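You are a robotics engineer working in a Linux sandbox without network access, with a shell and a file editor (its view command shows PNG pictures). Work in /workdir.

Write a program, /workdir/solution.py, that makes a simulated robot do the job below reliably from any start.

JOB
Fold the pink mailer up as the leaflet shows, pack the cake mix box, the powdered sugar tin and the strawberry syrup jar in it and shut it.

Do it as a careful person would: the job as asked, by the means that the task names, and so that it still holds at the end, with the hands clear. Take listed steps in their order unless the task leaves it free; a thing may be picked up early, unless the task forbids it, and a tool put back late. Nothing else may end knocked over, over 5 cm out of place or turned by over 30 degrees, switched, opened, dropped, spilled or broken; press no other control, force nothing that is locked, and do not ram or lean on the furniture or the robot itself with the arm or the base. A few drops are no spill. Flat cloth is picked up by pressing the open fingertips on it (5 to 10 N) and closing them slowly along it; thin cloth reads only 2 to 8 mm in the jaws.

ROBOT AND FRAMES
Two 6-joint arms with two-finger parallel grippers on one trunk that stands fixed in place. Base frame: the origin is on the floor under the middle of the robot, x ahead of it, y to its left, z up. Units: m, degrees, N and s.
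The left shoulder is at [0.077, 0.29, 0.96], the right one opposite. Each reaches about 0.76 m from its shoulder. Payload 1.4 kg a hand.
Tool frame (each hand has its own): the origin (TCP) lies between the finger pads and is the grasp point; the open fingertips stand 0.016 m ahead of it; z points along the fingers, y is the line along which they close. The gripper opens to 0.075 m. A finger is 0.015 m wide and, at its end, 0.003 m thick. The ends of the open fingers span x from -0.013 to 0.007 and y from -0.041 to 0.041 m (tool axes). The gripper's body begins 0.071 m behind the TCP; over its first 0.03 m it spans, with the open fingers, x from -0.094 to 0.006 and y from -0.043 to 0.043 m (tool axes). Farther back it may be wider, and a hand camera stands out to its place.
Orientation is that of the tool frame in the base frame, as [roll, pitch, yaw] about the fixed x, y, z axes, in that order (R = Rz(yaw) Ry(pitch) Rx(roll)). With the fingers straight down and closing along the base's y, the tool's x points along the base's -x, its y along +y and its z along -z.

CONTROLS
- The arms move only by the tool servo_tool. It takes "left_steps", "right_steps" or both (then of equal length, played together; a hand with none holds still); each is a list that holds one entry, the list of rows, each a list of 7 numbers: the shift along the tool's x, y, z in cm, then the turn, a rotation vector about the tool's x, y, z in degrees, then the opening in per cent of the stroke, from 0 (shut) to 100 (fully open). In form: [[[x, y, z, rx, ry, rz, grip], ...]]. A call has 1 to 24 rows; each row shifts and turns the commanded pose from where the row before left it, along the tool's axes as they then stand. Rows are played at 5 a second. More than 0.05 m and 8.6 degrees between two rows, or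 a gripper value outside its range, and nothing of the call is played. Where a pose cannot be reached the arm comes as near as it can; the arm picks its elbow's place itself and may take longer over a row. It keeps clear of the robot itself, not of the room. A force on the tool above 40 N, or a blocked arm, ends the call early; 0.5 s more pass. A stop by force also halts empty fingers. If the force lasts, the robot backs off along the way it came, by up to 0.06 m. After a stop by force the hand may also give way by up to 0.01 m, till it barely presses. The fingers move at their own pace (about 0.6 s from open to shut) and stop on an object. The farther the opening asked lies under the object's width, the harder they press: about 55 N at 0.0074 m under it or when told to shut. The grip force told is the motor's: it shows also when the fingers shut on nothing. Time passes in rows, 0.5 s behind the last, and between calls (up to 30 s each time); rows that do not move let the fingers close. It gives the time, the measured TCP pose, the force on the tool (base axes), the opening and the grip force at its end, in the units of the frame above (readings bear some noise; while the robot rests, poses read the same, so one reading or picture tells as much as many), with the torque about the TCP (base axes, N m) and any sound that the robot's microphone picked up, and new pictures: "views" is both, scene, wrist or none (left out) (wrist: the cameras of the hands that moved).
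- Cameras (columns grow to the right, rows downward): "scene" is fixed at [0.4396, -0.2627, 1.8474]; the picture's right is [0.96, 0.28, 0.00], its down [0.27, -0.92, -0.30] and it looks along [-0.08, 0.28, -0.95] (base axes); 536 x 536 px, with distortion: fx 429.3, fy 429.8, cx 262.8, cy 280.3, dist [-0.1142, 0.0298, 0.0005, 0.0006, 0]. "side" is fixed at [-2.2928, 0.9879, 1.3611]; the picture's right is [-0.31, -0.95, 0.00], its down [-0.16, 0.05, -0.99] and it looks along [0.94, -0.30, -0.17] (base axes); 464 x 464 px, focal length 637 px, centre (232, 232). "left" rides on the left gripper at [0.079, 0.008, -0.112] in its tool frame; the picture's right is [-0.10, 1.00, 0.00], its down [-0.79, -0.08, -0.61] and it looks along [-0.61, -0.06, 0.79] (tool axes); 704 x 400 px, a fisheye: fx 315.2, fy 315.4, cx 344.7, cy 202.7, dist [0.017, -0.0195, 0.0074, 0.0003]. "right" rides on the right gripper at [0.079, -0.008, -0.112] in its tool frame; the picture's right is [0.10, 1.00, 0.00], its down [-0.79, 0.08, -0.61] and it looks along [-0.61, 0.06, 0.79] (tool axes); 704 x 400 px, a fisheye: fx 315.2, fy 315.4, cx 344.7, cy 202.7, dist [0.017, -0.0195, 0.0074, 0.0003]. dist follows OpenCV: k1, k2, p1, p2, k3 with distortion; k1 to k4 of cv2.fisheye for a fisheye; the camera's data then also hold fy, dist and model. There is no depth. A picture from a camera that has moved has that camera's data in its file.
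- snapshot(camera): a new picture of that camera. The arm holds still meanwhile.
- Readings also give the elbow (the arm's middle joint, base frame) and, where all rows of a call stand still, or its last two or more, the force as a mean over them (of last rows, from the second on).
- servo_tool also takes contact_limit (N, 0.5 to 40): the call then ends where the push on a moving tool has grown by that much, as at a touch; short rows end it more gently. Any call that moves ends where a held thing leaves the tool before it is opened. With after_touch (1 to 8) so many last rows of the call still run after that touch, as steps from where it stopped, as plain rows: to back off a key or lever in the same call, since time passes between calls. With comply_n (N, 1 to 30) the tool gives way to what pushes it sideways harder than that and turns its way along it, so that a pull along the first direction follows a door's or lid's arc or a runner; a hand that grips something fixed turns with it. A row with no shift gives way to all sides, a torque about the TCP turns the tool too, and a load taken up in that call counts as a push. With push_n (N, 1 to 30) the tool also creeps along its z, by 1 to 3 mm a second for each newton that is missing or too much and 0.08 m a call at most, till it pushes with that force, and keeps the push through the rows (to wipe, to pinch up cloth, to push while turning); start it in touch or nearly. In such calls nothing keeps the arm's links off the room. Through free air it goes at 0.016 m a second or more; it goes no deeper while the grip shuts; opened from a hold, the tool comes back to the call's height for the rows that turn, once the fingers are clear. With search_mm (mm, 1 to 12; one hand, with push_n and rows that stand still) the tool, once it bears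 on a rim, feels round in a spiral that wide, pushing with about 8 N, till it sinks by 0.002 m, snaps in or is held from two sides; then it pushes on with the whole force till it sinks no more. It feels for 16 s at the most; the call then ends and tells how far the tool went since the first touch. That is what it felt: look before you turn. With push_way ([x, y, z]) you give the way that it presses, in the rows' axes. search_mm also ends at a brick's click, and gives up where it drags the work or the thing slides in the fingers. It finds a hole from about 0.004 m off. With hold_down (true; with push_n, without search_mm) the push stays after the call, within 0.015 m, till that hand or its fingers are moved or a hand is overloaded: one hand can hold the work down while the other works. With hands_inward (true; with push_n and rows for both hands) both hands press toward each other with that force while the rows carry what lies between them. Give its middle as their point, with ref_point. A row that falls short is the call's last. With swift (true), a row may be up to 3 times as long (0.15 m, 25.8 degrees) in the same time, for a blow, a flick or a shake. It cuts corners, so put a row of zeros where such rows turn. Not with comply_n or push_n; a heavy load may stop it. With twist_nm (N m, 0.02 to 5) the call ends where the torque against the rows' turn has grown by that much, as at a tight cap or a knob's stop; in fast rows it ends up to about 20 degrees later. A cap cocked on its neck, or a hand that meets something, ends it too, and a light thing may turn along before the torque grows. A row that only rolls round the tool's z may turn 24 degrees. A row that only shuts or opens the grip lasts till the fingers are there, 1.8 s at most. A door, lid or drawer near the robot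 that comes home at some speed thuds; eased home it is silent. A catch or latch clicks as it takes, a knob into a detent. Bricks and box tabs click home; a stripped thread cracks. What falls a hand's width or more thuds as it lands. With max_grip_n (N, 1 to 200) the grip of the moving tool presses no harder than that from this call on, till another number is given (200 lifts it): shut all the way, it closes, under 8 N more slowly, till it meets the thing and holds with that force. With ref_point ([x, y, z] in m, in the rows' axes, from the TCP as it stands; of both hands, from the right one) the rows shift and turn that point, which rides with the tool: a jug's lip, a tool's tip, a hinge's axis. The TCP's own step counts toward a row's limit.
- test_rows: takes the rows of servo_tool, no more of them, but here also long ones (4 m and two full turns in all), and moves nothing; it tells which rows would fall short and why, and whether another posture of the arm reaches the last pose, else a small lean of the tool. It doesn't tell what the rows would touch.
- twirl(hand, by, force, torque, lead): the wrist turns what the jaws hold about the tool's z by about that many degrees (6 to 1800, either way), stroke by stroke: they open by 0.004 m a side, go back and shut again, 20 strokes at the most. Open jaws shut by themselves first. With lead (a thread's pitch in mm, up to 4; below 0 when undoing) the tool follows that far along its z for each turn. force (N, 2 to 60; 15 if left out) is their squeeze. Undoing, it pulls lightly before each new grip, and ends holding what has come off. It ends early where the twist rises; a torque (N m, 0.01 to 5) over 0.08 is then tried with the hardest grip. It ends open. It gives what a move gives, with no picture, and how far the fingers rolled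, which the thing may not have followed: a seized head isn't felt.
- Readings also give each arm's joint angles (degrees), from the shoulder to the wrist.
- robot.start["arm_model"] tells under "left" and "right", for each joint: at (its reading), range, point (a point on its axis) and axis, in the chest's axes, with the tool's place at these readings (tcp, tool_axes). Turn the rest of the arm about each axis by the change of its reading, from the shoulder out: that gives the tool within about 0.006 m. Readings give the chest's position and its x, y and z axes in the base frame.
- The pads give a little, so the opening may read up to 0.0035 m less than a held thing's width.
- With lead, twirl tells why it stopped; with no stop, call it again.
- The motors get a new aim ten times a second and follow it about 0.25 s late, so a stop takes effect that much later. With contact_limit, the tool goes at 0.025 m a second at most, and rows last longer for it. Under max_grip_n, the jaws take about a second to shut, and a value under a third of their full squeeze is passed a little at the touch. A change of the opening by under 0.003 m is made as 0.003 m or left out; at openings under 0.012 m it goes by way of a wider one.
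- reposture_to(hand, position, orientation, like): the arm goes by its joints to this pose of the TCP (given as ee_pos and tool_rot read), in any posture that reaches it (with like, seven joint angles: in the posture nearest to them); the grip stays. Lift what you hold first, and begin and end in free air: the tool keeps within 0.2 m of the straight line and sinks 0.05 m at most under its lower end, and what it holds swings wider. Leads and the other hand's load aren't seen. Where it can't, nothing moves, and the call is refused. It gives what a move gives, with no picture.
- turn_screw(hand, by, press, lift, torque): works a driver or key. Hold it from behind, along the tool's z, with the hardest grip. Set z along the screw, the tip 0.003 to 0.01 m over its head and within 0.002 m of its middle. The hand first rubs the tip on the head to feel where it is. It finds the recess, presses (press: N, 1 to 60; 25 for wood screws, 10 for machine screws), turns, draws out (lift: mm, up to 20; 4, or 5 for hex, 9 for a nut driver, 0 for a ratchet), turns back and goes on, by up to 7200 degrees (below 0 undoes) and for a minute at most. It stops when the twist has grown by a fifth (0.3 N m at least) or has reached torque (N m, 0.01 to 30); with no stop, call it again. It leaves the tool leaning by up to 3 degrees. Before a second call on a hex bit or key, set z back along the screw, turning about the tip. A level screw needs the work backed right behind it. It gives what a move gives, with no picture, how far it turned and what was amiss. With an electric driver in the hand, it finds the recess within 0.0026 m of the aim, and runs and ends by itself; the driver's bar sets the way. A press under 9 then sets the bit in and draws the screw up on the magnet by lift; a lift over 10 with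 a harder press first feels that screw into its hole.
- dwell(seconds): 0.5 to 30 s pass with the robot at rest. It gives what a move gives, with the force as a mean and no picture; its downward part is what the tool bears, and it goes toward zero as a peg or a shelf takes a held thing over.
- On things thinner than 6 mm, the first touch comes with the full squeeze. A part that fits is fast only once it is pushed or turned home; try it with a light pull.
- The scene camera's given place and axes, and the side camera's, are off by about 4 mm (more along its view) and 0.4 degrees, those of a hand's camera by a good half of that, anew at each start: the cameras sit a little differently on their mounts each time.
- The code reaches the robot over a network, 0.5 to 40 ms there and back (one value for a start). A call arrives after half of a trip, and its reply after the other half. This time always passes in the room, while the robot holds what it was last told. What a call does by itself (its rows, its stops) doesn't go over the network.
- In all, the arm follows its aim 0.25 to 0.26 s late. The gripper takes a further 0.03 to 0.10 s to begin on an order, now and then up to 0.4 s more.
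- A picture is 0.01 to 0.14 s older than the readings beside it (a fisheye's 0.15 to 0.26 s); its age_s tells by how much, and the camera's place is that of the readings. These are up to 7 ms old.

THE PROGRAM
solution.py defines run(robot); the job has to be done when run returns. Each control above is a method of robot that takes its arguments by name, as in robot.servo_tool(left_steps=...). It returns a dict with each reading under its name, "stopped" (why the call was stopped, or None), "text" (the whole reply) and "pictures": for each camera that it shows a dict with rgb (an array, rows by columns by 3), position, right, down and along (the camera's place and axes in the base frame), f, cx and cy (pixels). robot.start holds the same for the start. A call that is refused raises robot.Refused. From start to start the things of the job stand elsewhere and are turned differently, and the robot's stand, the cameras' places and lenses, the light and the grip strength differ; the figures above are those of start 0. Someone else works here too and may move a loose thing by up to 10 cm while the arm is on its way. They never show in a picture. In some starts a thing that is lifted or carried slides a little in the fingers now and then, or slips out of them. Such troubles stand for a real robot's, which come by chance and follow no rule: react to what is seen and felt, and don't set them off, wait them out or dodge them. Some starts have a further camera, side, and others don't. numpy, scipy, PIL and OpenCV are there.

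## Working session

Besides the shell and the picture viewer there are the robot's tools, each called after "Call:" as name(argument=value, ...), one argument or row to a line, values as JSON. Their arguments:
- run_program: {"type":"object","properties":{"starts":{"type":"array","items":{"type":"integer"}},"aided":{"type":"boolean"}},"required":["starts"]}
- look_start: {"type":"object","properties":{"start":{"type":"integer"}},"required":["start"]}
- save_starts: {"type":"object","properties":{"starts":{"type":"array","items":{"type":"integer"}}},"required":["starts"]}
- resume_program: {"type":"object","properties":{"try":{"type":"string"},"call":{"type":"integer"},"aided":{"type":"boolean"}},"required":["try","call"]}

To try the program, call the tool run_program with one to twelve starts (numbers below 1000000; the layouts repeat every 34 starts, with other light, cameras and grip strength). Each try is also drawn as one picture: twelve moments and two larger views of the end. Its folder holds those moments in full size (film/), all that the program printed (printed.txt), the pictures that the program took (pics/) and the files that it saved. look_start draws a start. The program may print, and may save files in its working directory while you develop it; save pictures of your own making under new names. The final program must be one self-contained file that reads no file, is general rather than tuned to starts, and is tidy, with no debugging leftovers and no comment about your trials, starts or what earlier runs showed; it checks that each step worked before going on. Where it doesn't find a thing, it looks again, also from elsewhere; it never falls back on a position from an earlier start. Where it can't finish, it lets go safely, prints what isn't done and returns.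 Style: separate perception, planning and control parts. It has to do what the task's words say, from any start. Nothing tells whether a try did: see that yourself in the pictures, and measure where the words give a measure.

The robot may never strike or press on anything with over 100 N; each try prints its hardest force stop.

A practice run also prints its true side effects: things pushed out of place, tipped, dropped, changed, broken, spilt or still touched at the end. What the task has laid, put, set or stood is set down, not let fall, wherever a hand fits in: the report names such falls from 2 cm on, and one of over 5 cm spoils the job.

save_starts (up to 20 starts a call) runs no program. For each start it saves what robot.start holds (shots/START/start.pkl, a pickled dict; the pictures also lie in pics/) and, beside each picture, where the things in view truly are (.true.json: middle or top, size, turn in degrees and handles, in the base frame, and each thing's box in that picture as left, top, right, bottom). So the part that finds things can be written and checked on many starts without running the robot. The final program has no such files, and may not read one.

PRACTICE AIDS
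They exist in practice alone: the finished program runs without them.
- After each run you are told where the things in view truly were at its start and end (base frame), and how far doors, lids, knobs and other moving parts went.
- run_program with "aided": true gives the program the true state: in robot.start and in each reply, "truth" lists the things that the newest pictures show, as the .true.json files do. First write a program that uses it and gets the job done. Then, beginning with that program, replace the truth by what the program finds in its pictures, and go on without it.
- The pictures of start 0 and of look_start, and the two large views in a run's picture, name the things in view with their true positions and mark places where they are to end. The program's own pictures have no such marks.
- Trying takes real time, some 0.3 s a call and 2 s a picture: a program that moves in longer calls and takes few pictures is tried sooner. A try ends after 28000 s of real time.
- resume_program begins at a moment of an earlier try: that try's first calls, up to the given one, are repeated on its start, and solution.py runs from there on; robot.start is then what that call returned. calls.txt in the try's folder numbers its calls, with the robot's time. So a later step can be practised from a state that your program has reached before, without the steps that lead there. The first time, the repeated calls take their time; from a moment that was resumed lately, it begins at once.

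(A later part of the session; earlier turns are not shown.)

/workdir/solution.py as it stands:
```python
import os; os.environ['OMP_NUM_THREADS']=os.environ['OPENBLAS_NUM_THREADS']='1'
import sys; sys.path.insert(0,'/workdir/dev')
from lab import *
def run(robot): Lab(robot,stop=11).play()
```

Call:
run_program(
  starts=[22,30],
  aided=true,
)

```text
start 22: the program ran to its end; ended at 700 s after 433 calls; force stops 3, the hardest at 47 N; side effects: none; picture: runs/072_start22/film.png
truly, at the start (base frame, m): pink mailer middle [0.404, 0.204, 0.741], turned -93.0 degrees; cake mix box middle [0.551, -0.144, 0.766], turned 13.0 degrees; pink mailer inside top [0.408, 0.204, 0.743], turned -93.0 degrees; powdered sugar tin middle [0.552, -0.235, 0.766], turned -2.0 degrees; strawberry syrup jar middle [0.596, -0.311, 0.773], turned 10.0 degrees; pink mailer right front ear middle [0.295, 0.075, 0.741], turned to -0.0 degrees (shut 90.0, open 0.0); pink mailer right outer wall middle [0.396, 0.06, 0.741], turned to 0.0 degrees (shut 90.0, open 0.0); pink mailer front wall middle [0.301, 0.21, 0.741], turned to 0.0 degrees (shut 90.0, open 0.0); pink mailer right wall top middle [0.394, 0.02, 0.741], turned to 0.0 degrees (shut 90.0, open 0.0); pink mailer right inner wall middle [0.392, -0.019, 0.741], turned to 0.0 degrees (shut 90.0, open 0.0); pink mailer right back ear middle [0.498, 0.064, 0.741], turned to 0.0 degrees (shut 90.0, open 0.0); pink mailer back wall middle [0.507, 0.199, 0.741], turned to -0.0 degrees (shut 90.0, open 0.0); pink mailer left front ear middle [0.31, 0.345, 0.741], turned to -0.0 degrees (shut 90.0, open 0.0); pink mailer left outer wall middle [0.412, 0.349, 0.741], turned to 0.0 degrees (shut 90.0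, open 0.0); small goods board middle [0.566, -0.227, 0.746], turned 10.0 degrees; pink mailer right lid wing middle [0.602, 0.069, 0.741], turned to 0.0 degrees (shut 90.0, open 0.0)
truly, at the end (base frame, m): pink mailer middle [0.378, 0.099, 0.741], turned -90.0 degrees; cake mix box middle [0.551, -0.144, 0.766], turned 13.0 degrees; pink mailer inside top [0.382, 0.099, 0.743], turned -90.0 degrees; powdered sugar tin middle [0.552, -0.235, 0.766], turned -2.0 degrees; strawberry syrup jar middle [0.596, -0.311, 0.773], turned 10.0 degrees; pink mailer left lid wing middle [0.446, 0.224, 0.88], turned to -1.2 degrees (shut 90.0, open 0.0); pink mailer left wall top middle [0.378, 0.204, 0.816], turned to 69.5 degrees (shut 90.0, open 0.0); pink mailer left front ear middle [0.34, 0.204, 0.778], turned to 89.6 degrees (shut 90.0, open 0.0); pink mailer left outer wall middle [0.378, 0.207, 0.778], turned to 89.8 degrees (shut 90.0, open 0.0); pink mailer left inner wall middle [0.378, 0.199, 0.781], turned to 107.4 degrees (shut 90.0, open 0.0); pink mailer left back ear middle [0.414, 0.204, 0.777], turned to 89.6 degrees (shut 90.0, open 0.0); pink mailer tuck flap middle [0.448, 0.099, 0.977], turned to 0.0 degrees (shut 90.0, open 0.0); pink mailer front wall middle [0.311, 0.098, 0.778], turned to 88.2 degrees (shut 90.0, open 0.0); pink mailer lid middle [0.446, 0.099, 0.879], turned to -0.3 degrees (shut 90.0, open 0.0); pink mailer back wall middle [0.445, 0.099, 0.778], turned to 89.4 degrees (shut 90.0, open 0.0); pink mailer right lid wing middle [0.447, -0.025, 0.88], turned to 0.1 degrees (shut 90.0, open 0.0)
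truly, parts that move: pink mailer right front ear turns from 90 (shut) to 0 (open) degrees: -0 at the start, -43.4 to 172 on the way, 89.6 at the end; pink mailer right outer wall turns from 90 (shut) to 0 (open) degrees: 0 at the start, 0 to 90.4 on the way, 89.7 at the end; pink mailer front wall turns from 90 (shut) to 0 (open) degrees: 0 at the start, 0 to 153.9 on the way, 88.2 at the end; pink mailer right wall top turns from 90 (shut) to 0 (open) degrees: 0 at the start, -0.3 to 84 on the way, 79.8 at the end; pink mailer right inner wall turns from 90 (shut) to 0 (open) degrees: 0 at the start, 0 to 140.5 on the way, 99.6 at the end; pink mailer right back ear turns from 90 (shut) to 0 (open) degrees: 0 at the start, 0 to 155.1 on the way, 89.6 at the end; pink mailer back wall turns from 90 (shut) to 0 (open) degrees: -0 at the start, -0 to 92 on the way, 89.4 at the end; pink mailer left front ear turns from 90 (shut) to 0 (open) degrees: -0 at the start, -43.4 to 172 on the way, 89.6 at the end

start 30: the program ran to its end; ended at 818 s after 481 calls; force stops 1, the hardest at 40 N; side effects: none; picture: runs/072_start30/film.png
truly, at the start (base frame, m): pink mailer middle [0.355, 0.043, 0.741], turned -58.0 degrees; cake mix box middle [0.681, -0.319, 0.766], turned -163.0 degrees; pink mailer inside top [0.358, 0.045, 0.743], turned -58.0 degrees; powdered sugar tin middle [0.673, -0.228, 0.766], turned -178.0 degrees; strawberry syrup jar middle [0.623, -0.155, 0.773], turned -166.0 degrees; pink mailer left outer wall middle [0.279, 0.166, 0.741], turned to 0.0 degrees (shut 90.0, open 0.0); pink mailer front wall middle [0.268, -0.011, 0.741], turned to 0.0 degrees (shut 90.0, open 0.0); pink mailer back wall middle [0.443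, 0.097, 0.741], turned to -0.0 degrees (shut 90.0, open 0.0); pink mailer left front ear middle [0.197, 0.104, 0.741], turned to -0.0 degrees (shut 90.0, open 0.0); pink mailer left wall top middle [0.257, 0.2, 0.741], turned to 0.0 degrees (shut 90.0, open 0.0); pink mailer left back ear middle [0.37, 0.211, 0.741], turned to 0.0 degrees (shut 90.0, open 0.0); pink mailer left inner wall middle [0.237, 0.233, 0.741], turned to 0.0 degrees (shut 90.0, open 0.0); pink mailer right front ear middle [0.34, -0.126, 0.741], turned to -0.0 degrees (shut 90.0, open 0.0); pink mailer right outer wall middle [0.432, -0.08, 0.741], turned to 0.0 degrees (shut 90.0, open 0.0); pink mailer lid middle [0.529, 0.151, 0.741], turned to 0.0 degrees (shut 90.0, open 0.0); pink mailer right back ear middle [0.513, -0.018, 0.741], turned to 0.0 degrees (shut 90.0, open 0.0)
truly, at the end (base frame, m): pink mailer middle [0.376, 0.097, 0.742], turned -82.0 degrees; cake mix box middle [0.681, -0.319, 0.766], turned -163.0 degrees; pink mailer inside top [0.38, 0.097, 0.743], turned -82.0 degrees; powdered sugar tin middle [0.673, -0.228, 0.766], turned -178.0 degrees; strawberry syrup jar middle [0.623, -0.155, 0.773], turned -166.0 degrees; pink mailer left inner wall middle [0.346, 0.318, 0.751], turned to 16.4 degrees (shut 90.0, open 0.0); pink mailer left wall top middle [0.351, 0.28, 0.742], turned to -0.9 degrees (shut 90.0, open 0.0); pink mailer left front ear middle [0.323, 0.189, 0.779], turned to 101.5 degrees (shut 90.0, open 0.0); pink mailer left outer wall middle [0.357, 0.24, 0.742], turned to 0.1 degrees (shut 90.0, open 0.0); pink mailer left back ear middle [0.462, 0.218, 0.771], turned to 83.1 degrees (shut 90.0, open 0.0); dish towel middle [0.094, 0.657, 0.769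], its own corners [[0.218, 0.674, 0.741], [0.069, 0.629, 0.741], [-0.003, 0.54, 0.747], [0.17, 0.721, 0.786]], 16% lying open; pink mailer front wall middle [0.307, 0.087, 0.778], turned to 85.4 degrees (shut 90.0, open 0.0); pink mailer right inner wall middle [0.405, -0.123, 0.753], turned to 19.5 degrees (shut 90.0, open 0.0); pink mailer right wall top middle [0.4, -0.087, 0.742], turned to -0.1 degrees (shut 90.0, open 0.0); pink mailer left lid wing middle [0.563, 0.247, 0.742], turned to 0.0 degrees (shut 90.0, open 0.0)
truly, parts that move: pink mailer left outer wall turns from 90 (shut) to 0 (open) degrees: 0 at the start, 0 to 0.1 on the way, 0.1 at the end; pink mailer front wall turns from 90 (shut) to 0 (open) degrees: 0 at the start, 0 to 162 on the way, 85.4 at the end; pink mailer back wall turns from 90 (shut) to 0 (open) degrees: -0 at the start, -0.1 to -0 on the way, -0 at the end; pink mailer left front ear turns from 90 (shut) to 0 (open) degrees: -0 at the start, -76.2 to 172 on the way, 101.5 at the end; pink mailer left wall top turns from 90 (shut) to 0 (open) degrees: 0 at the start, -1.6 to 1.8 on the way, -0.9 at the end; pink mailer left back ear turns from 90 (shut) to 0 (open) degrees: 0 at the start, 0 to 159.4 on the way, 83.1 at the end; pink mailer left inner wall turns from 90 (shut) to 0 (open) degrees: 0 at the start, 0 to 47.4 on the way, 16.4 at the end; pink mailer right front ear turns from 90 (shut) to 0 (open) degrees: -0 at the start, -69.4 to 172 on the way, 93.8 at the end
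```

```bash
cd /workdir; ls -l --time-style=full-iso runs/07[23]*/{solution.py,log.txt} | cut -c30-; cat runs/072*/log.txt | cut -c1-190
```

```text
6 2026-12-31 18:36:39.528508593 +0000 runs/072_start22/log.txt
6 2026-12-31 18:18:35.369097287 +0000 runs/072_start22/solution.py
6 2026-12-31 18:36:54.960509157 +0000 runs/072_start30/log.txt
6 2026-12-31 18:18:35.293363801 +0000 runs/072_start30/solution.py
== 0 get_bearings[] t=0 call 0 cpu 0
   001  c(51,205,-2) d(-3,0,1) | M(404,204,-93)
   find leaflet 008r 0.72 (894,207,-91)
   find board 008r 1.04 (558,-226,100) d(-8,1)
   find cake 008r 0.80 (543,-143,104) d(-8,1)
   find tin 008r 0.71 (545,-233,100) d(-7,2)
   find jar 008r 0.69 (586,-309,100) d(-10,2)
   find leaflet 018r 0.91 (889,196,-95)
   find board 018r 0.88 (557,-226,-80) d(-9,1)
   find cake 018r 0.83 (543,-145,104) d(-8,-1)
   find tin 018r 0.69 (545,-234,-80) d(-7,1)
   find jar 018r 0.62 (587,-309,-80) d(-9,2)
== 1 fold[('inner', 1)] t=32 call 22 cpu 11
 -22  pinch_liftL 1.00 (191,0,3) cam-90 lean(2,0)
     above  L e(-2,2,-1) F(-2,2,1) w75 | 
     shut  L e(-1,0,-4) F(-1,2,20) w69 | 
     top 50  L e(-1,2,-1) F(-1,-1,14) w67 | r.ri=4 r.in=45
!! 60.3 row 8 (left hand): the held thing left the tool
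   020  | r.ri=-0 r.in=18
== 2 fold[('inner', -1)] t=68 call 40 cpu 12
 -40  pinch_liftL 1.00 (-191,0,3) cam-90 lean(-2,0)
     above  L e(1,1,2) F(1,0,-2) w75 | 
     shut  L e(1,1,-4) F(0,-1,18) w68 | M(404,208,-93)
     top 50  L e(2,4,-3) F(1,0,11) w68 | l.ri=6 l.in=43
!! 89.9 row 8 (left hand): the held thing left the tool
   023  | M(406,204,-93) l.ri=-0 l.in=18
== 3 fold['front'] t=95 call 57 cpu 14
 -57  pinch_liftL 0.85 (30,-71,3) cam-0 lean(0,-2)
     above  L e(-1,-2,-1) F(-1,1,1) w75 | 
     shut  L e(-2,-1,-2) F(-2,0,20) w65 | 
     top 40  L e(-2,5,2) F(-1,-2,17) w65 | fr=40
   026  | M(410,204,-92) fr=14
 -73  scoopLR 0.84 (-55,-150,12) cam-0 lean(0,-15) || (0,22,6) cam-83 lean(40,2)
     above  L e(0,1,0) F(1,0,-1) w43 R e(-2,-8,7) F(1,-2,0) w0 | 
     fold  L e(-1,4,2) F(-1,-4,6) w24 R e(6,-16,-13) F(-2,3,20) w0 | fr=138 r.frea=-6 l.frea=-6
     crush 12 156  L e(-3,8,-4) F(0,0,6) w24 R e(9,-7,-10) F(0,-2,10) w0 | M(425,203,-95) fr=141 r.frea=-9 l.frea=-9
     crush 18 160  L e(-3,9,-5) F(-1,1,11) w24 R e(10,-10,-11) F(1,-3,15) w0 | fr=145 r.frea=-17 l.frea=-17
   030  c(46,-7,-6) ba-3 | M(455,198,-98) fr=77 r.frea=-6 l.frea=-6
 -99  scoopRL 0.81 (55,-95,60) cam4 lean(30,-12) || (-35,22,4) cam-95 lean(-21,-5)
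   032  ba-3 | 
     above  R e(0,-1,-3) F(2,0,0) w28 L e(-2,0,1) F(1,1,0) w0 | 
     fold  R e(9,-3,-5) F(3,-5,6) w26 L e(-3,-4,-7) F(1,3,21) w0 | fr=141 r.frea=-14 l.frea=-14
     crush 12 151  R e(7,-10,-9) F(1,-2,11) w25 L e(2,-3,-5) F(-1,-2,9) w0 | fr=147 r.frea=-21 l.frea=-21
     crush 18 155  R e(8,-10,-11) F(2,0,17) w26 L e(2,-3,-5) F(0,-3,14) w0 | fr=150 r.frea=-30 l.frea=-30
     crush 22 158  R e(9,-12,-14) F(1,1,20) w26 L e(2,-3,-7) F(1,-2,19) w0 | fr=154 r.frea=-43 l.frea=-43
   034  c(17,-3,2) ba-3 | M(472,195,-96) fr=90 r.frea=-25 l.frea=-25
== 4 fold[('back ear', 1)] t=220 call 128 cpu 31
  stand back ear (380,150,-100) 
 -128  dragRL 0.91 (70,0,4) cam-86 lean(18,-12) || (-70,0,3) cam-49 lean(0,0)
   036  ba-3 | 
  lag (3,16,0)(-3,-2,0) (7,0,0)(-3,-2,0) 
  lag (3,16,0)(-3,0,0) (6,0,0)(-3,-2,0) 
  lag (3,16,0)(-3,2,0) (6,0,0)(-2,-2,0) 
  lag (10,9,0)(-2,4,0) (6,0,0)(-1,-2,0) 
  lag (9,8,0)(-1,5,0) (5,0,0)(0,-2,0) 
   038  c(18,16,2) ba-3 | M(402,167,-99)
  stand back ear (380,150,-100) 
 -141  dragRL 0.91 (70,0,3) cam-123 lean(0,0) || (-70,0,4) cam-103 lean(-5,-21)
   040  ba-3 | 
  lag (7,12,0)(-3,-2,0) (1,3,0)(-3,-3,0) 
  lag (7,11,0)(-2,-1,0) (1,3,0)(-3,-2,0) 
  lag (6,10,0)(-1,0,0) (1,3,0)(-2,-2,0) 
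  lag (6,10,0)(-1,2,0) (1,2,0)(-2,-2,0) 
  lag (2,3,0)(0,3,0) (1,2,0)(-2,-1,0) 
   042  ba-3 | M(388,152,-99)
 -154  pinch_liftL 0.94 (107,100,3) cam-90 lean(2,-12)
     above  L e(0,0,1) F(1,0,-2) w66 | 
     shut  L e(-1,0,-4) F(0,-1,16) w57 | 
     top 50  L e(-1,2,0) F(-1,2,12) w57 | M(386,148,-98) r.baea=50
   045  | M(387,154,-98) r.baea=16
 -169  scoopRL 0.49 (178,100,9) cam-94 lean(15,-28) || (-30,80,4) cam-59 lean(-22,-1)
     above  R e(0,-1,-2) F(2,0,-1) w44 L e(2,1,-1) F(1,0,1) w0 | 
     fold  R e(-10,1,1) F(-2,-3,1) w25 L e(0,2,-7) F(0,0,12) w0 | r.baea=34
 -185  scoopRL 0.35 (170,101,24) cam-94 lean(15,-29) || (-30,80,4) cam-59 lean(-22,-1)
     above  R e(1,2,1) F(-1,-1,0) w40 L e(1,0,-1) F(0,-1,2) w0 | 
     fold  R e(-3,4,8) F(-2,-4,1) w24 L e(-1,1,-6) F(0,1,11) w0 | r.baea=155
   053  | r.baea=82
== 5 fold[('back ear', -1)] t=336 call 201 cpu 48
 -201  pinch_liftL 1.00 (-107,100,2) cam-90 lean(-2,1)
     above  L e(-2,0,2) F(3,1,1) w68 | 
     shut  L e(0,-1,-6) F(2,-1,15) w55 | 
     top 50  L e(1,4,1) F(0,0,12) w53 | l.baea=50
   056  | l.baea=21
 -217  scoopLR 0.91 (-176,100,12) cam-90 lean(-15,1) || (30,80,4) cam67 lean(19,-10)
     above  L e(1,0,-1) F(1,1,1) w42 R e(5,-4,9) F(0,-1,1) w0 | 
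     fold  L e(-3,5,-3) F(0,0,1) w24 R e(12,4,-10) F(2,1,12) w0 | l.baea=165
   060  | l.baea=88
== 6 fold[('front ear', 1)] t=385 call 230 cpu 51
 -230  front_earRL 0.86 (123,-140,41) cam-119 lean(15,15) || (-45,-70,45) cam179 lean(-15,-4)
     sweep  R e(-2,-7,11) F(0,2,0) w0 L e(0,2,0) F(1,1,5) w2 | M(392,152,-98) fr=84 r.frea=172
   064  | r.frea=91
== 7 fold[('front ear', -1)] t=418 call 248 cpu 59
 -248  front_earLR 0.88 (-132,-127,42) cam-18 lean(0,0) || (45,-70,45) cam2 lean(30,-4)
     sweep  L e(0,-4,-1) F(1,4,0) w0 R e(0,0,1) F(2,-2,7) w3 | l.frea=172
   068  | l.frea=92
== 8 raise_back[] t=447 call 266 cpu 63
 -266  crankL 0.18 (-105,102,45) cam-90 lean(0,6)
     gripped  L e(1,-1,-2) F(0,4,0) w2 | l.baea=90
     cranked  L e(-1,-10,0) F(-1,-2,9) w2 | M(386,152,-98) ba=52 l.baea=66
     stop  L e(0,-11,-9) F(0,2,7) w3 | M(379,153,-97) ba=92
   071  c(-10,1,1) | ba=87
== 9 lock_side[1] t=480 call 288 cpu 70
 -288  rollR 0.71 (265,0,4) cam-98 lean(35,-25)
     roll  R e(-3,-2,10) F(2,0,0) w30 L e(0,-1,-2) F(-1,-2,11) w2 | M(376,156,-100) r.baea=85 r.ou=52 r.ri=10 r.in=36 l.baea=69
     roll  R e(-11,-6,6) F(2,0,3) w52 L e(0,-1,-3) F(-1,-2,13) w2 | r.baea=89 r.ou=84 r.ri=14 r.in=74
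     roll  R e(14,-11,25) F(2,-4,17) w32 L e(0,-1,-3) F(1,-1,10) w2 | r.baea=87 r.ou=68 r.in=102
     roll  R e(10,-7,52) F(5,-8,23) w32 L e(-5,0,-4) F(0,0,10) w2 | M(381,158,-97)
     closed  R e(3,14,58) F(2,-6,15) w12 L e(-7,3,-3) F(-3,-1,6) w2 | M(389,156,-93) r.ou=70 r.ri=12 r.in=104 l.baea=66
     pressed  R e(5,4,44) F(6,-10,35) w14 | r.frea=87 r.ou=68
     pressed  R e(5,5,42) F(7,-10,36) w14 | 
!! 525.8 row 1 (right hand): the force on the tool passed its limit at 47 N (the readings are from after the stop)
A move broke off: stopped in row 1 (right hand): the force on the tool passed its limit at 47 N (the readings are from after the stop); the commanded pose is now the measured one
   073  c(10,7,4) fr-8 r.baea-5 | fr=86 r.ou=43 r.ri=1 r.in=62
 -320  rollR 0.96 (233,0,44) cam-98 lean(35,-25)
   074  fr-8 r.baea-5 | 
     roll  R e(-4,-6,-6) F(2,-1,1) w30 L e(-8,3,-3) F(-3,0,6) w2 | r.ou=70 r.in=71
     roll  R e(-2,-9,-18) F(2,0,1) w52 L e(-8,3,-3) F(0,0,5) w2 | r.frea=89 r.baea=89 r.ou=82 r.ri=9 r.in=113
     roll  R e(-7,-15,-15) F(-1,-1,3) w31 L e(-8,3,-3) F(0,1,6) w2 | r.ou=90 r.ri=10 r.in=140
     roll  R e(-6,-15,0) F(1,-3,7) w32 L e(-8,3,-3) F(-1,1,5) w2 | r.ri=19 r.in=137
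!! 554.6 row 8 (right hand): the held thing left the tool
     closed  R e(-4,-6,-2) F(-3,-1,-1) w12 L e(-12,3,-2) F(0,3,7) w2 | r.ri=55 r.in=122 l.baea=64
    561.5 heard: click, click
     pressed  R e(0,-5,-3) F(3,-1,21) w14 | M(391,155,-91) r.ri=83 r.in=97 l.baea=62
   075  c(8,-2,2) r.baea-8 | ba=90 l.baea=69
== 10 lock_side[-1] t=575 call 350 cpu 73
  stand box (380,95,-88) 
 -350   076  d(1,-2,0) r.baea-8 | M(381,97,-89)
 -353  back_earL -0.22 (-146,33,45) cam-82 lean(-24,-34)
   077  r.baea-8 | 
     bent  L e(8,3,3) F(-1,0,0) w0 | l.baea=112
   078  d(-3,1,0) r.baea-8 l.wi+3 | l.baea=88
 -360  rollL 0.96 (-263,0,5) cam-79 lean(-35,-32)
   079  r.baea-8 r.ou-3 | 
     roll  L e(2,4,3) F(-2,2,0) w30 R e(-1,-6,-4) F(0,2,11) w8 | M(376,95,-89) l.ou=55 l.ri=10 l.in=36
     roll  L e(4,-1,0) F(-2,-1,4) w52 R e(0,-5,-4) F(-1,1,10) w8 | l.baea=90 l.ou=90 l.ri=50 l.in=46
     roll  L e(3,-7,-4) F(1,1,2) w32 R e(0,-5,-4) F(-1,-1,11) w8 | l.frea=90 l.ri=98 l.in=55
     roll  L e(7,-3,2) F(0,0,2) w32 R e(0,-5,-4) F(-1,0,10) w8 | l.in=61
!! 616.2 row 7 (left hand): the held thing left the tool
     closed  L e(5,2,3) F(2,-2,4) w11 R e(2,-3,-3) F(2,0,7) w8 | l.ri=69 l.in=109
     pressed  L e(1,1,3) F(-2,-6,24) w15 | 
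     pressed  L e(0,1,2) F(-4,-3,27) w13 | 
     pressed  L e(0,0,1) F(-2,-4,27) w14 | 
   080  r.baea-8 r.ou-3 l.in+8 | fr=88
 -398  rollL -0.12 (-153,0,1) cam-82 lean(-35,-25)
   081  r.baea-9 r.ou-4 l.in+8 | 
!! 666.1 row 5 (left hand): the force on the tool passed its limit at 40 N (the readings are from after the stop)
A move broke off: stopped in row 5 (left hand): the force on the tool passed its limit at 40 N (the readings are from after the stop); the commanded pose is now the measured one
   082  r.baea-9 r.ou-3 l.frea+10 l.baea+10 l.ou-7 l.in+8 | r.in=99
 -415  rollL -0.18 (-153,0,2) cam-82 lean(-35,-25)
   083  r.baea-9 r.ou-4 l.frea+9 l.baea+10 l.ou-7 l.in+14 | 
!! 685.2 row 2 (left hand): the force on the tool passed its limit at 42 N (the readings are from after the stop)
A move broke off: stopped in row 2 (left hand): the force on the tool passed its limit at 42 N (the readings are from after the stop); the commanded pose is now the measured one
   084  d(-2,-3,0) r.baea-9 r.ou-4 l.frea+8 l.baea+10 l.ou-5 l.in+10 | r.ri=81
Stopped: the tabs of a side do not click in. Not done: rolling a side in, packing the goods, folding a wing, shutting the lid
END t=700 M(378,99,-89.7) r.frea=90 r.ou=90 fr=88 r.ri=80 r.in=100 r.baea=90 ba=89 l.frea=90 l.ou=90 l.ri=70 l.baea=90 l.in=107
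== 0 get_bearings[] t=0 call 0 cpu 0
   001  c(6,43,32) d(1,0,0) | M(355,43,-58)
   003  d(-4,-3,-1) | 
   find leaflet 008r 0.89 (699,373,-42)
   find board 008r 0.92 (639,-231,104)
   find cake 008r 0.59 (665,-311,108) d(-16,8)
   find tin 008r 0.56 (662,-234,104) d(-11,-6)
   find jar 008r 0.69 (612,-160,104) d(-11,-5)
   find leaflet 018r 0.84 (693,371,-43)
   find board 018r 0.90 (652,-240,104)
   find cake 018r 0.68 (671,-309,107) d(-10,10)
   find tin 018r 0.56 (666,-232,104) d(-7,-4)
   find jar 018r 0.69 (616,-158,104) d(-7,-3)
== 1 fold[('inner', 1)] t=32 call 22 cpu 11
 -22  pinch_liftR 1.00 (191,0,3) cam-90 lean(2,0)
     above  R e(-1,0,0) F(0,0,1) w75 | 
     shut  R e(-1,0,-6) F(0,1,19) w68 | 
     top 50  R e(-1,3,-2) F(-2,-1,12) w67 | r.ri=3 r.in=46
   020  | r.ri=-0 r.in=20
== 2 fold[('inner', -1)] t=60 call 35 cpu 13
 -35  pinch_liftL 0.82 (-191,0,5) cam-90 lean(-2,15)
     above  L e(0,-1,-1) F(1,0,1) w75 | 
     shut  L e(-6,1,-5) F(0,-2,19) w65 | M(354,47,-58)
     top 50  L e(-4,4,-1) F(0,-1,13) w65 | l.ri=2 l.in=47
   023  c(6,-8,1) | M(362,39,-57) l.ri=-2 l.in=16
== 3 fold['front'] t=86 call 48 cpu 14
 -48  pinch_liftL 1.00 (30,-71,3) cam180 lean(0,-2)
     above  L e(-1,0,0) F(2,-1,0) w73 | 
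     shut  L e(-1,0,-3) F(0,-1,21) w63 | 
     top 50  L e(0,12,-16) F(-1,0,8) w16 | M(357,35,-57)
   026  c(-15,-9,0) | M(345,28,-57)
 -63  pinch_liftL 1.00 (30,-72,3) cam180 lean(0,-2)
     above  L e(0,0,0) F(-2,0,1) w74 | 
     shut  L e(-1,3,-3) F(0,-1,19) w65 | 
     top 50  L e(0,7,2) F(-2,0,14) w65 | fr=51
   029  | M(350,31,-57) fr=16
 -78  scoopRL 0.90 (30,-149,13) cam-178 lean(15,-15) || (0,22,4) cam-116 lean(-21,8)
     above  R e(0,-1,0) F(0,1,-2) w43 L e(1,1,-1) F(0,0,2) w0 | 
     fold  R e(1,2,2) F(0,-5,5) w26 L e(-7,-2,-7) F(1,1,19) w0 | fr=137 r.frea=-5 l.frea=-5
     crush 12 154  R e(4,1,-8) F(0,0,7) w26 L e(-12,-10,-7) F(1,-1,10) w0 | M(360,38,-55) fr=141 r.frea=-8 l.frea=-8
     crush 18 158  R e(4,1,-8) F(0,1,14) w26 L e(-14,-16,-8) F(1,-4,16) w0 | fr=143 r.frea=-13 l.frea=-13
     crush 22 161  R e(4,1,-9) F(-1,1,17) w27 L e(-14,-18,-10) F(1,-2,18) w0 | fr=146 r.frea=-21 l.frea=-21
   033  c(37,25,3) | M(388,57,-54) fr=78 r.frea=-8 l.frea=-8
 -104  scoopRL 0.90 (30,-94,60) cam-178 lean(15,-12) || (0,22,4) cam-113 lean(-21,7)
     above  R e(0,-1,-1) F(0,0,1) w28 L e(-2,0,-2) F(0,0,1) w0 | 
     fold  R e(4,10,4) F(1,-4,6) w25 L e(-8,-2,-8) F(0,2,20) w0 | fr=143 r.frea=-18 l.frea=-18
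     crush 12 153  R e(4,10,1) F(0,-2,12) w24 L e(-16,-5,-7) F(-2,-1,10) w0 | fr=148 r.frea=-25 l.frea=-25
     crush 18 157  R e(5,9,-3) F(0,-2,17) w24 L e(-12,-7,-8) F(-1,0,15) w0 | fr=152 r.frea=-36 l.frea=-36
     crush 22 163  R e(6,10,-9) F(-1,1,17) w24 L e(-13,-5,-11) F(1,0,15) w0 | fr=158 r.frea=-58 l.frea=-58
     crush 24 165  R e(5,10,-11) F(-3,0,21) w24 L e(-13,-6,-13) F(0,-2,17) w0 | fr=161 r.frea=-68 l.frea=-72
     crush 26 166  R e(5,10,-11) F(-4,0,24) w24 L e(-14,-7,-12) F(1,-2,20) w0 | l.frea=-73
     crush 28 166  R e(5,8,-12) F(-3,-1,25) w24 L e(-14,-8,-11) F(0,-1,22) w0 | 
     crush 30 167  R e(5,6,-14) F(-4,-1,27) w24 L e(-14,-8,-12) F(0,-2,25) w0 | l.frea=-76
     crush 32 169  R e(5,4,-17) F(-4,-1,29) w24 L e(-17,-9,-15) F(1,-3,26) w0 | 
   037  | fr=96 r.frea=-39 l.frea=-42
== 4 fold[('back ear', 1)] t=257 call 139 cpu 49
  stand back ear (345,90,-80) 
 -139  dragRL 0.91 (70,0,3) cam-79 lean(0,0) || (-70,0,4) cam-69 lean(-21,-6)
!! 266.8 row 7 (right hand): the force on the tool passed its limit at 40 N (the readings are from after the stop)
A move broke off: stopped in row 7 (right hand): the force on the tool passed its limit at 40 N (the readings are from after the stop); the commanded pose is now the measured one
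  stand back ear (345,90,-80) 
 -154  dragRL 0.91 (70,0,3) cam-78 lean(0,0) || (-70,0,4) cam-68 lean(-21,-7)
   043  ba-3 li+3 | 
  lag (2,-4,0)(-4,1,0) (4,-5,0)(-1,4,0) 
  lag (4,-4,0)(-3,1,0) (4,-5,0)(0,3,0) 
  lag (3,-4,0)(-3,0,0) (4,-5,0)(0,3,0) 
  lag (4,-3,0)(-3,0,0) (5,-5,0)(1,2,0) 
  lag (4,-4,0)(-2,-1,0) (5,-5,0)(1,1,0) 
   045  c(10,-8,15) ba-3 li+3 | M(358,86,-65)
  stand back ear (345,90,-80) 
 -167  dragRL 0.91 (70,0,3) cam-62 lean(0,0) || (-70,0,4) cam-56 lean(-19,-11)
   047  ba-3 li+3 | 
  lag (0,0,0)(-4,0,0) (-3,-7,0)(2,3,0) 
  lag (0,1,0)(-4,0,0) (-3,-7,0)(1,3,0) 
  lag (2,0,0)(-4,0,0) (-3,-6,0)(1,2,0) 
  lag (4,-1,0)(-4,0,0) (-3,-6,0)(1,1,0) 
  lag (4,-1,0)(-3,0,0) (-3,-5,0)(0,0,0) 
   049  c(7,-3,11) ba-3 li+3 | M(354,91,-69)
  stand back ear (345,90,-80) 
 -180  dragRL 0.91 (70,0,3) cam-58 lean(0,0) || (-70,0,4) cam-52 lean(-18,-12)
  lag (2,1,0)(-4,0,0) (-2,-5,0)(2,2,0) 
  lag (2,1,0)(-4,0,0) (-3,-4,0)(2,2,0) 
  lag (2,1,0)(-3,0,0) (-2,-4,0)(1,1,0) 
  lag (2,1,0)(-3,0,0) (-2,-4,0)(1,1,0) 
  lag (2,1,0)(-3,0,0) (-2,-4,0)(1,0,0) 
   053  c(6,-1,9) ba-3 | M(353,92,-71)
  stand back ear (345,90,-80) 
 -193  dragRL 1.00 (70,0,3) cam-105 lean(0,0) || (-70,0,3) cam-49 lean(0,0)
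   055  ba-3 li+3 | 
  lag (4,2,0)(-4,0,0) (-2,-3,0)(2,1,0) 
  lag (4,1,0)(-3,0,0) (-2,-3,0)(1,1,0) 
  lag (4,1,0)(-3,0,0) (-2,-3,0)(1,1,0) 
  lag (3,1,0)(-3,0,0) (-2,-3,0)(1,0,0) 
  lag (3,1,0)(-2,0,0) (-2,-3,0)(1,0,0) 
   057  c(4,0,7) ba-3 | 
  stand back ear (345,90,-80) 
 -206  dragRL 1.00 (70,0,3) cam-103 lean(0,0) || (-70,0,3) cam-48 lean(0,0)
   059  ba-3 li+3 | 
  lag (0,2,0)(-4,-1,0) (1,0,0)(2,1,0) 
   061  c(3,0,6) ba-3 | M(349,93,-73)
  stand back ear (345,90,-80) 
 -215  dragRL 1.00 (70,0,3) cam-102 lean(0,0) || (-70,0,3) cam-47 lean(0,0)
   063  ba-3 li+3 | 
  lag (1,2,0)(-4,0,0) (1,0,0)(2,1,0) 
   065  c(2,0,5) ba-3 | 
 -224  pinch_liftL 0.10 (107,100,4) cam-90 lean(2,-21)
     above  L e(0,1,0) F(1,0,1) w66 | 
     shut  L e(-3,-1,-4) F(0,0,16) w56 | 
     top 40  L e(-2,3,0) F(0,1,11) w56 | r.baea=40
   068  | r.baea=12
 -237  scoopRL 0.75 (179,100,6) cam-92 lean(15,-13) || (-30,80,4) cam-47 lean(-17,-14)
     above  R e(-2,1,1) F(0,0,-1) w44 L e(1,0,0) F(0,0,1) w0 | 
     fold  R e(-1,4,-2) F(-4,-3,0) w23 L e(-4,7,-7) F(-2,1,12) w0 | r.baea=165
   072  | r.baea=88
== 5 fold[('back ear', -1)] t=430 call 253 cpu 65
 -253  pinch_liftL 0.97 (-107,100,3) cam-90 lean(-2,-6)
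     above  L e(1,0,-1) F(-2,2,-1) w66 | 
     shut  L e(4,-3,-5) F(0,0,16) w55 | 
     top 50  L e(6,5,3) F(3,0,11) w55 | M(344,96,-75) l.baea=50
   075  | l.baea=17
 -269  scoopLR 0.86 (-177,100,10) cam-90 lean(-15,2) || (0,40,4) cam-146 lean(14,-17)
     above  L e(1,0,0) F(0,1,1) w43 R e(1,1,-2) F(0,0,1) w0 | 
     fold  L e(1,1,0) F(2,-2,1) w24 R e(3,5,-7) F(1,3,14) w0 | l.baea=159
   079  | l.baea=84
== 6 fold[('front ear', 1)] t=479 call 282 cpu 69
 -282  front_earRL 0.88 (120,-133,41) cam-167 lean(0,0) || (-45,-70,45) cam178 lean(-30,-4)
     sweep  R e(-3,-5,0) F(0,2,-1) w0 L e(-3,-3,0) F(1,2,4) w3 | M(344,96,-73) fr=86 r.frea=172
   083  r.frea+85 | r.frea=94
== 7 fold[('front ear', -1)] t=513 call 300 cpu 78
  stand front ear (380,95,-88) 
 -300  dragRL 0.91 (70,0,3) cam-52 lean(0,0) || (-70,0,4) cam-48 lean(-18,-13)
   085  r.frea+86 | 
  lag (-20,0,0)(4,0,0) (-27,-5,0)(4,0,0) 
  lag (-20,0,0)(1,0,0) (-14,-6,0)(1,0,0) 
  lag (-16,2,0)(-1,0,0) (-8,-4,0)(-1,-1,0) 
  lag (-6,3,0)(-3,0,0) (-2,-3,0)(-2,-1,0) 
  lag (-4,3,0)(-4,1,0) (1,-3,0)(-2,-2,0) 
   087  c(-11,0,10) r.frea+86 | M(371,98,-77)
  stand front ear (380,95,-88) 
 -313  dragRL 0.91 (70,0,3) cam-50 lean(0,0) || (-70,0,4) cam-84 lean(-16,-15)
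   089  ba-3 li+3 r.frea+87 | 
  lag (-2,0,0)(-1,0,0) (-6,-1,0)(4,0,0) 
  lag (-2,0,0)(-1,0,0) (-6,-1,0)(3,0,0) 
  lag (-2,0,0)(-1,0,0) (-6,-1,0)(2,0,0) 
  lag (-3,0,0)(-1,0,0) (-6,0,0)(2,0,0) 
  lag (-2,1,0)(-2,0,0) (-7,-1,0)(1,0,0) 
   091  c(-7,0,9) ba-3 li+3 r.frea+86 | M(375,98,-78)
  stand front ear (380,95,-88) 
 -326  dragRL 0.91 (70,0,3) cam-49 lean(0,0) || (-70,0,4) cam-82 lean(-15,-16)
   093  ba-3 li+3 r.frea+87 | 
  lag (-4,1,0)(-2,0,0) (-4,-1,0)(4,0,0) 
  lag (-3,0,0)(-2,0,0) (-4,-1,0)(3,0,0) 
  lag (-4,1,0)(-2,0,0) (-4,-1,0)(3,0,0) 
  lag (-3,0,0)(-3,0,0) (-4,-1,0)(2,0,0) 
  lag (-3,0,0)(-3,0,0) (-5,-1,0)(2,0,0) 
   095  c(-4,1,8) ba-3 li+3 fl-3 r.frea+86 | 
  stand front ear (380,95,-88) 
 -339  dragRL 0.91 (70,0,3) cam-48 lean(0,0) || (-70,0,4) cam-80 lean(-15,-16)
   097  ba-3 li+3 fl-3 r.frea+87 | 
  lag (-1,0,0)(-2,0,0) (-5,-2,0)(4,0,0) 
  lag (-1,1,0)(-2,0,0) (-5,-2,0)(3,0,0) 
  lag (-1,1,0)(-3,0,0) (-5,-1,0)(3,0,0) 
  lag (-1,1,0)(-3,0,0) (-6,-1,0)(2,0,0) 
  lag (0,0,0)(-3,0,0) (-6,-1,0)(1,0,0) 
   099  c(-2,0,6) ba-3 li+3 fl-3 r.frea+86 | M(379,97,-81)
  stand front ear (380,95,-88) 
 -352  dragRL 0.91 (70,0,3) cam-47 lean(0,0) || (-70,0,4) cam-79 lean(-14,-17)
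   101  ba-3 li+3 fl-3 r.frea+87 | 
  lag (-2,0,0)(-2,0,0) (-7,-3,0)(4,0,0) 
  lag (-3,0,0)(-2,0,0) (-7,-3,0)(3,0,0) 
  lag (-2,-1,0)(-3,0,0) (-8,-3,0)(2,0,0) 
  lag (-2,0,0)(-3,0,0) (-8,-3,0)(1,-1,0) 
  lag (-2,0,0)(-3,0,0) (-7,-2,0)(0,-1,0) 
   103  c(-2,1,6) ba-3 li+3 fl-3 r.frea+87 | 
  stand front ear (380,95,-88) 
 -365  dragRL 0.91 (70,0,3) cam-46 lean(0,0) || (-70,0,4) cam-78 lean(-14,-17)
   105  ba-3 li+3 fl-3 r.frea+87 | 
  lag (-4,0,0)(-2,0,0) (-2,-1,0)(3,0,0) 
  lag (-3,0,0)(-2,0,0) (-2,-1,0)(3,0,0) 
   107  c(-1,0,5) ba-3 li+3 fl-3 r.frea+87 | 
  stand front ear (380,95,-88) 
 -375  dragRL 0.91 (70,0,3) cam-46 lean(0,0) || (-70,0,4) cam-78 lean(-14,-17)
   109  ba-3 li+3 fl-3 r.frea+87 | 
  lag (-4,0,0)(-2,0,0) (1,-1,0)(3,0,0) 
  lag (-3,0,0)(-3,0,0) (1,-1,0)(3,0,0) 
   111  c(0,0,5) ba-3 li+3 fl-3 r.frea+87 | M(382,97,-83)
 -385  front_earLR 0.33 (-108,-142,41) cam-90 lean(-28,0) || (25,-70,45) cam1 lean(15,-4)
   113  r.frea+87 | 
     sweep  L e(4,-4,1) F(0,2,-1) w0 R e(-1,-1,-3) F(0,-1,9) w3 | l.frea=172
   115  ba-3 li+3 fl-3 r.frea+87 l.frea-95 | l.frea=91
 -400  front_earLR 0.33 (-142,-131,42) cam-61 lean(-15,15) || (25,-70,45) cam1 lean(15,-4)
   117  ba-3 li+3 r.frea+87 l.frea-95 | 
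     sweep  L e(4,-4,1) F(-1,3,0) w0 R e(0,0,-2) F(1,-1,8) w3 | l.frea=172
   119  ba-3 li+3 r.frea+86 l.frea-99 | l.frea=96
 -416  front_earLR 0.33 (-143,-130,42) cam-61 lean(-15,15) || (25,-70,45) cam1 lean(15,-4)
   121  ba-3 li+3 r.frea+86 l.frea-99 | 
     sweep  L e(4,-5,1) F(-1,2,0) w0 R e(-2,0,-2) F(0,-1,8) w3 | l.frea=172
   123  ba-3 li+3 r.frea+86 l.frea-102 | l.frea=99
 -431  front_earLR 0.33 (-142,-130,42) cam-61 lean(-15,15) || (25,-70,45) cam1 lean(15,-4)
   125  ba-3 li+3 r.frea+86 l.frea-102 | 
     sweep  L e(5,-5,1) F(-1,3,0) w0 R e(5,-3,-2) F(-2,2,3) w3 | M(376,97,-82) l.frea=167
   127  ba-3 li+3 r.frea+86 l.frea-103 | l.frea=99
 -448  front_earLR 0.33 (-142,-131,42) cam-61 lean(-15,15) || (25,-70,45) cam1 lean(15,-4)
   129  ba-3 li+3 r.frea+86 l.frea-103 | 
     sweep  L e(4,-5,1) F(0,3,-1) w0 R e(-1,0,-4) F(0,-1,8) w3 | l.frea=171
   131  ba-3 li+3 r.frea+86 l.frea-105 | l.frea=100
 -463  front_earLR 0.33 (-142,-131,42) cam-61 lean(-15,15) || (25,-70,45) cam1 lean(15,-4)
   133  ba-3 li+3 r.frea+86 l.frea-104 | 
     sweep  L e(4,-5,1) F(0,2,-1) w0 R e(-3,1,-2) F(-2,-1,10) w3 | l.frea=172
   135  ba-3 li+3 r.frea+86 l.frea-106 | l.frea=102
Stopped: the front ear does not stay folded. Not done: folding a front ear in, raising the back wall, rolling a side in, packing the goods, folding a wing, shutting the lid
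END t=818 M(376,97,-82.5) fr=85 l.frea=102 l.baea=83 l.in=16 r.frea=94 r.baea=87 r.in=20
```

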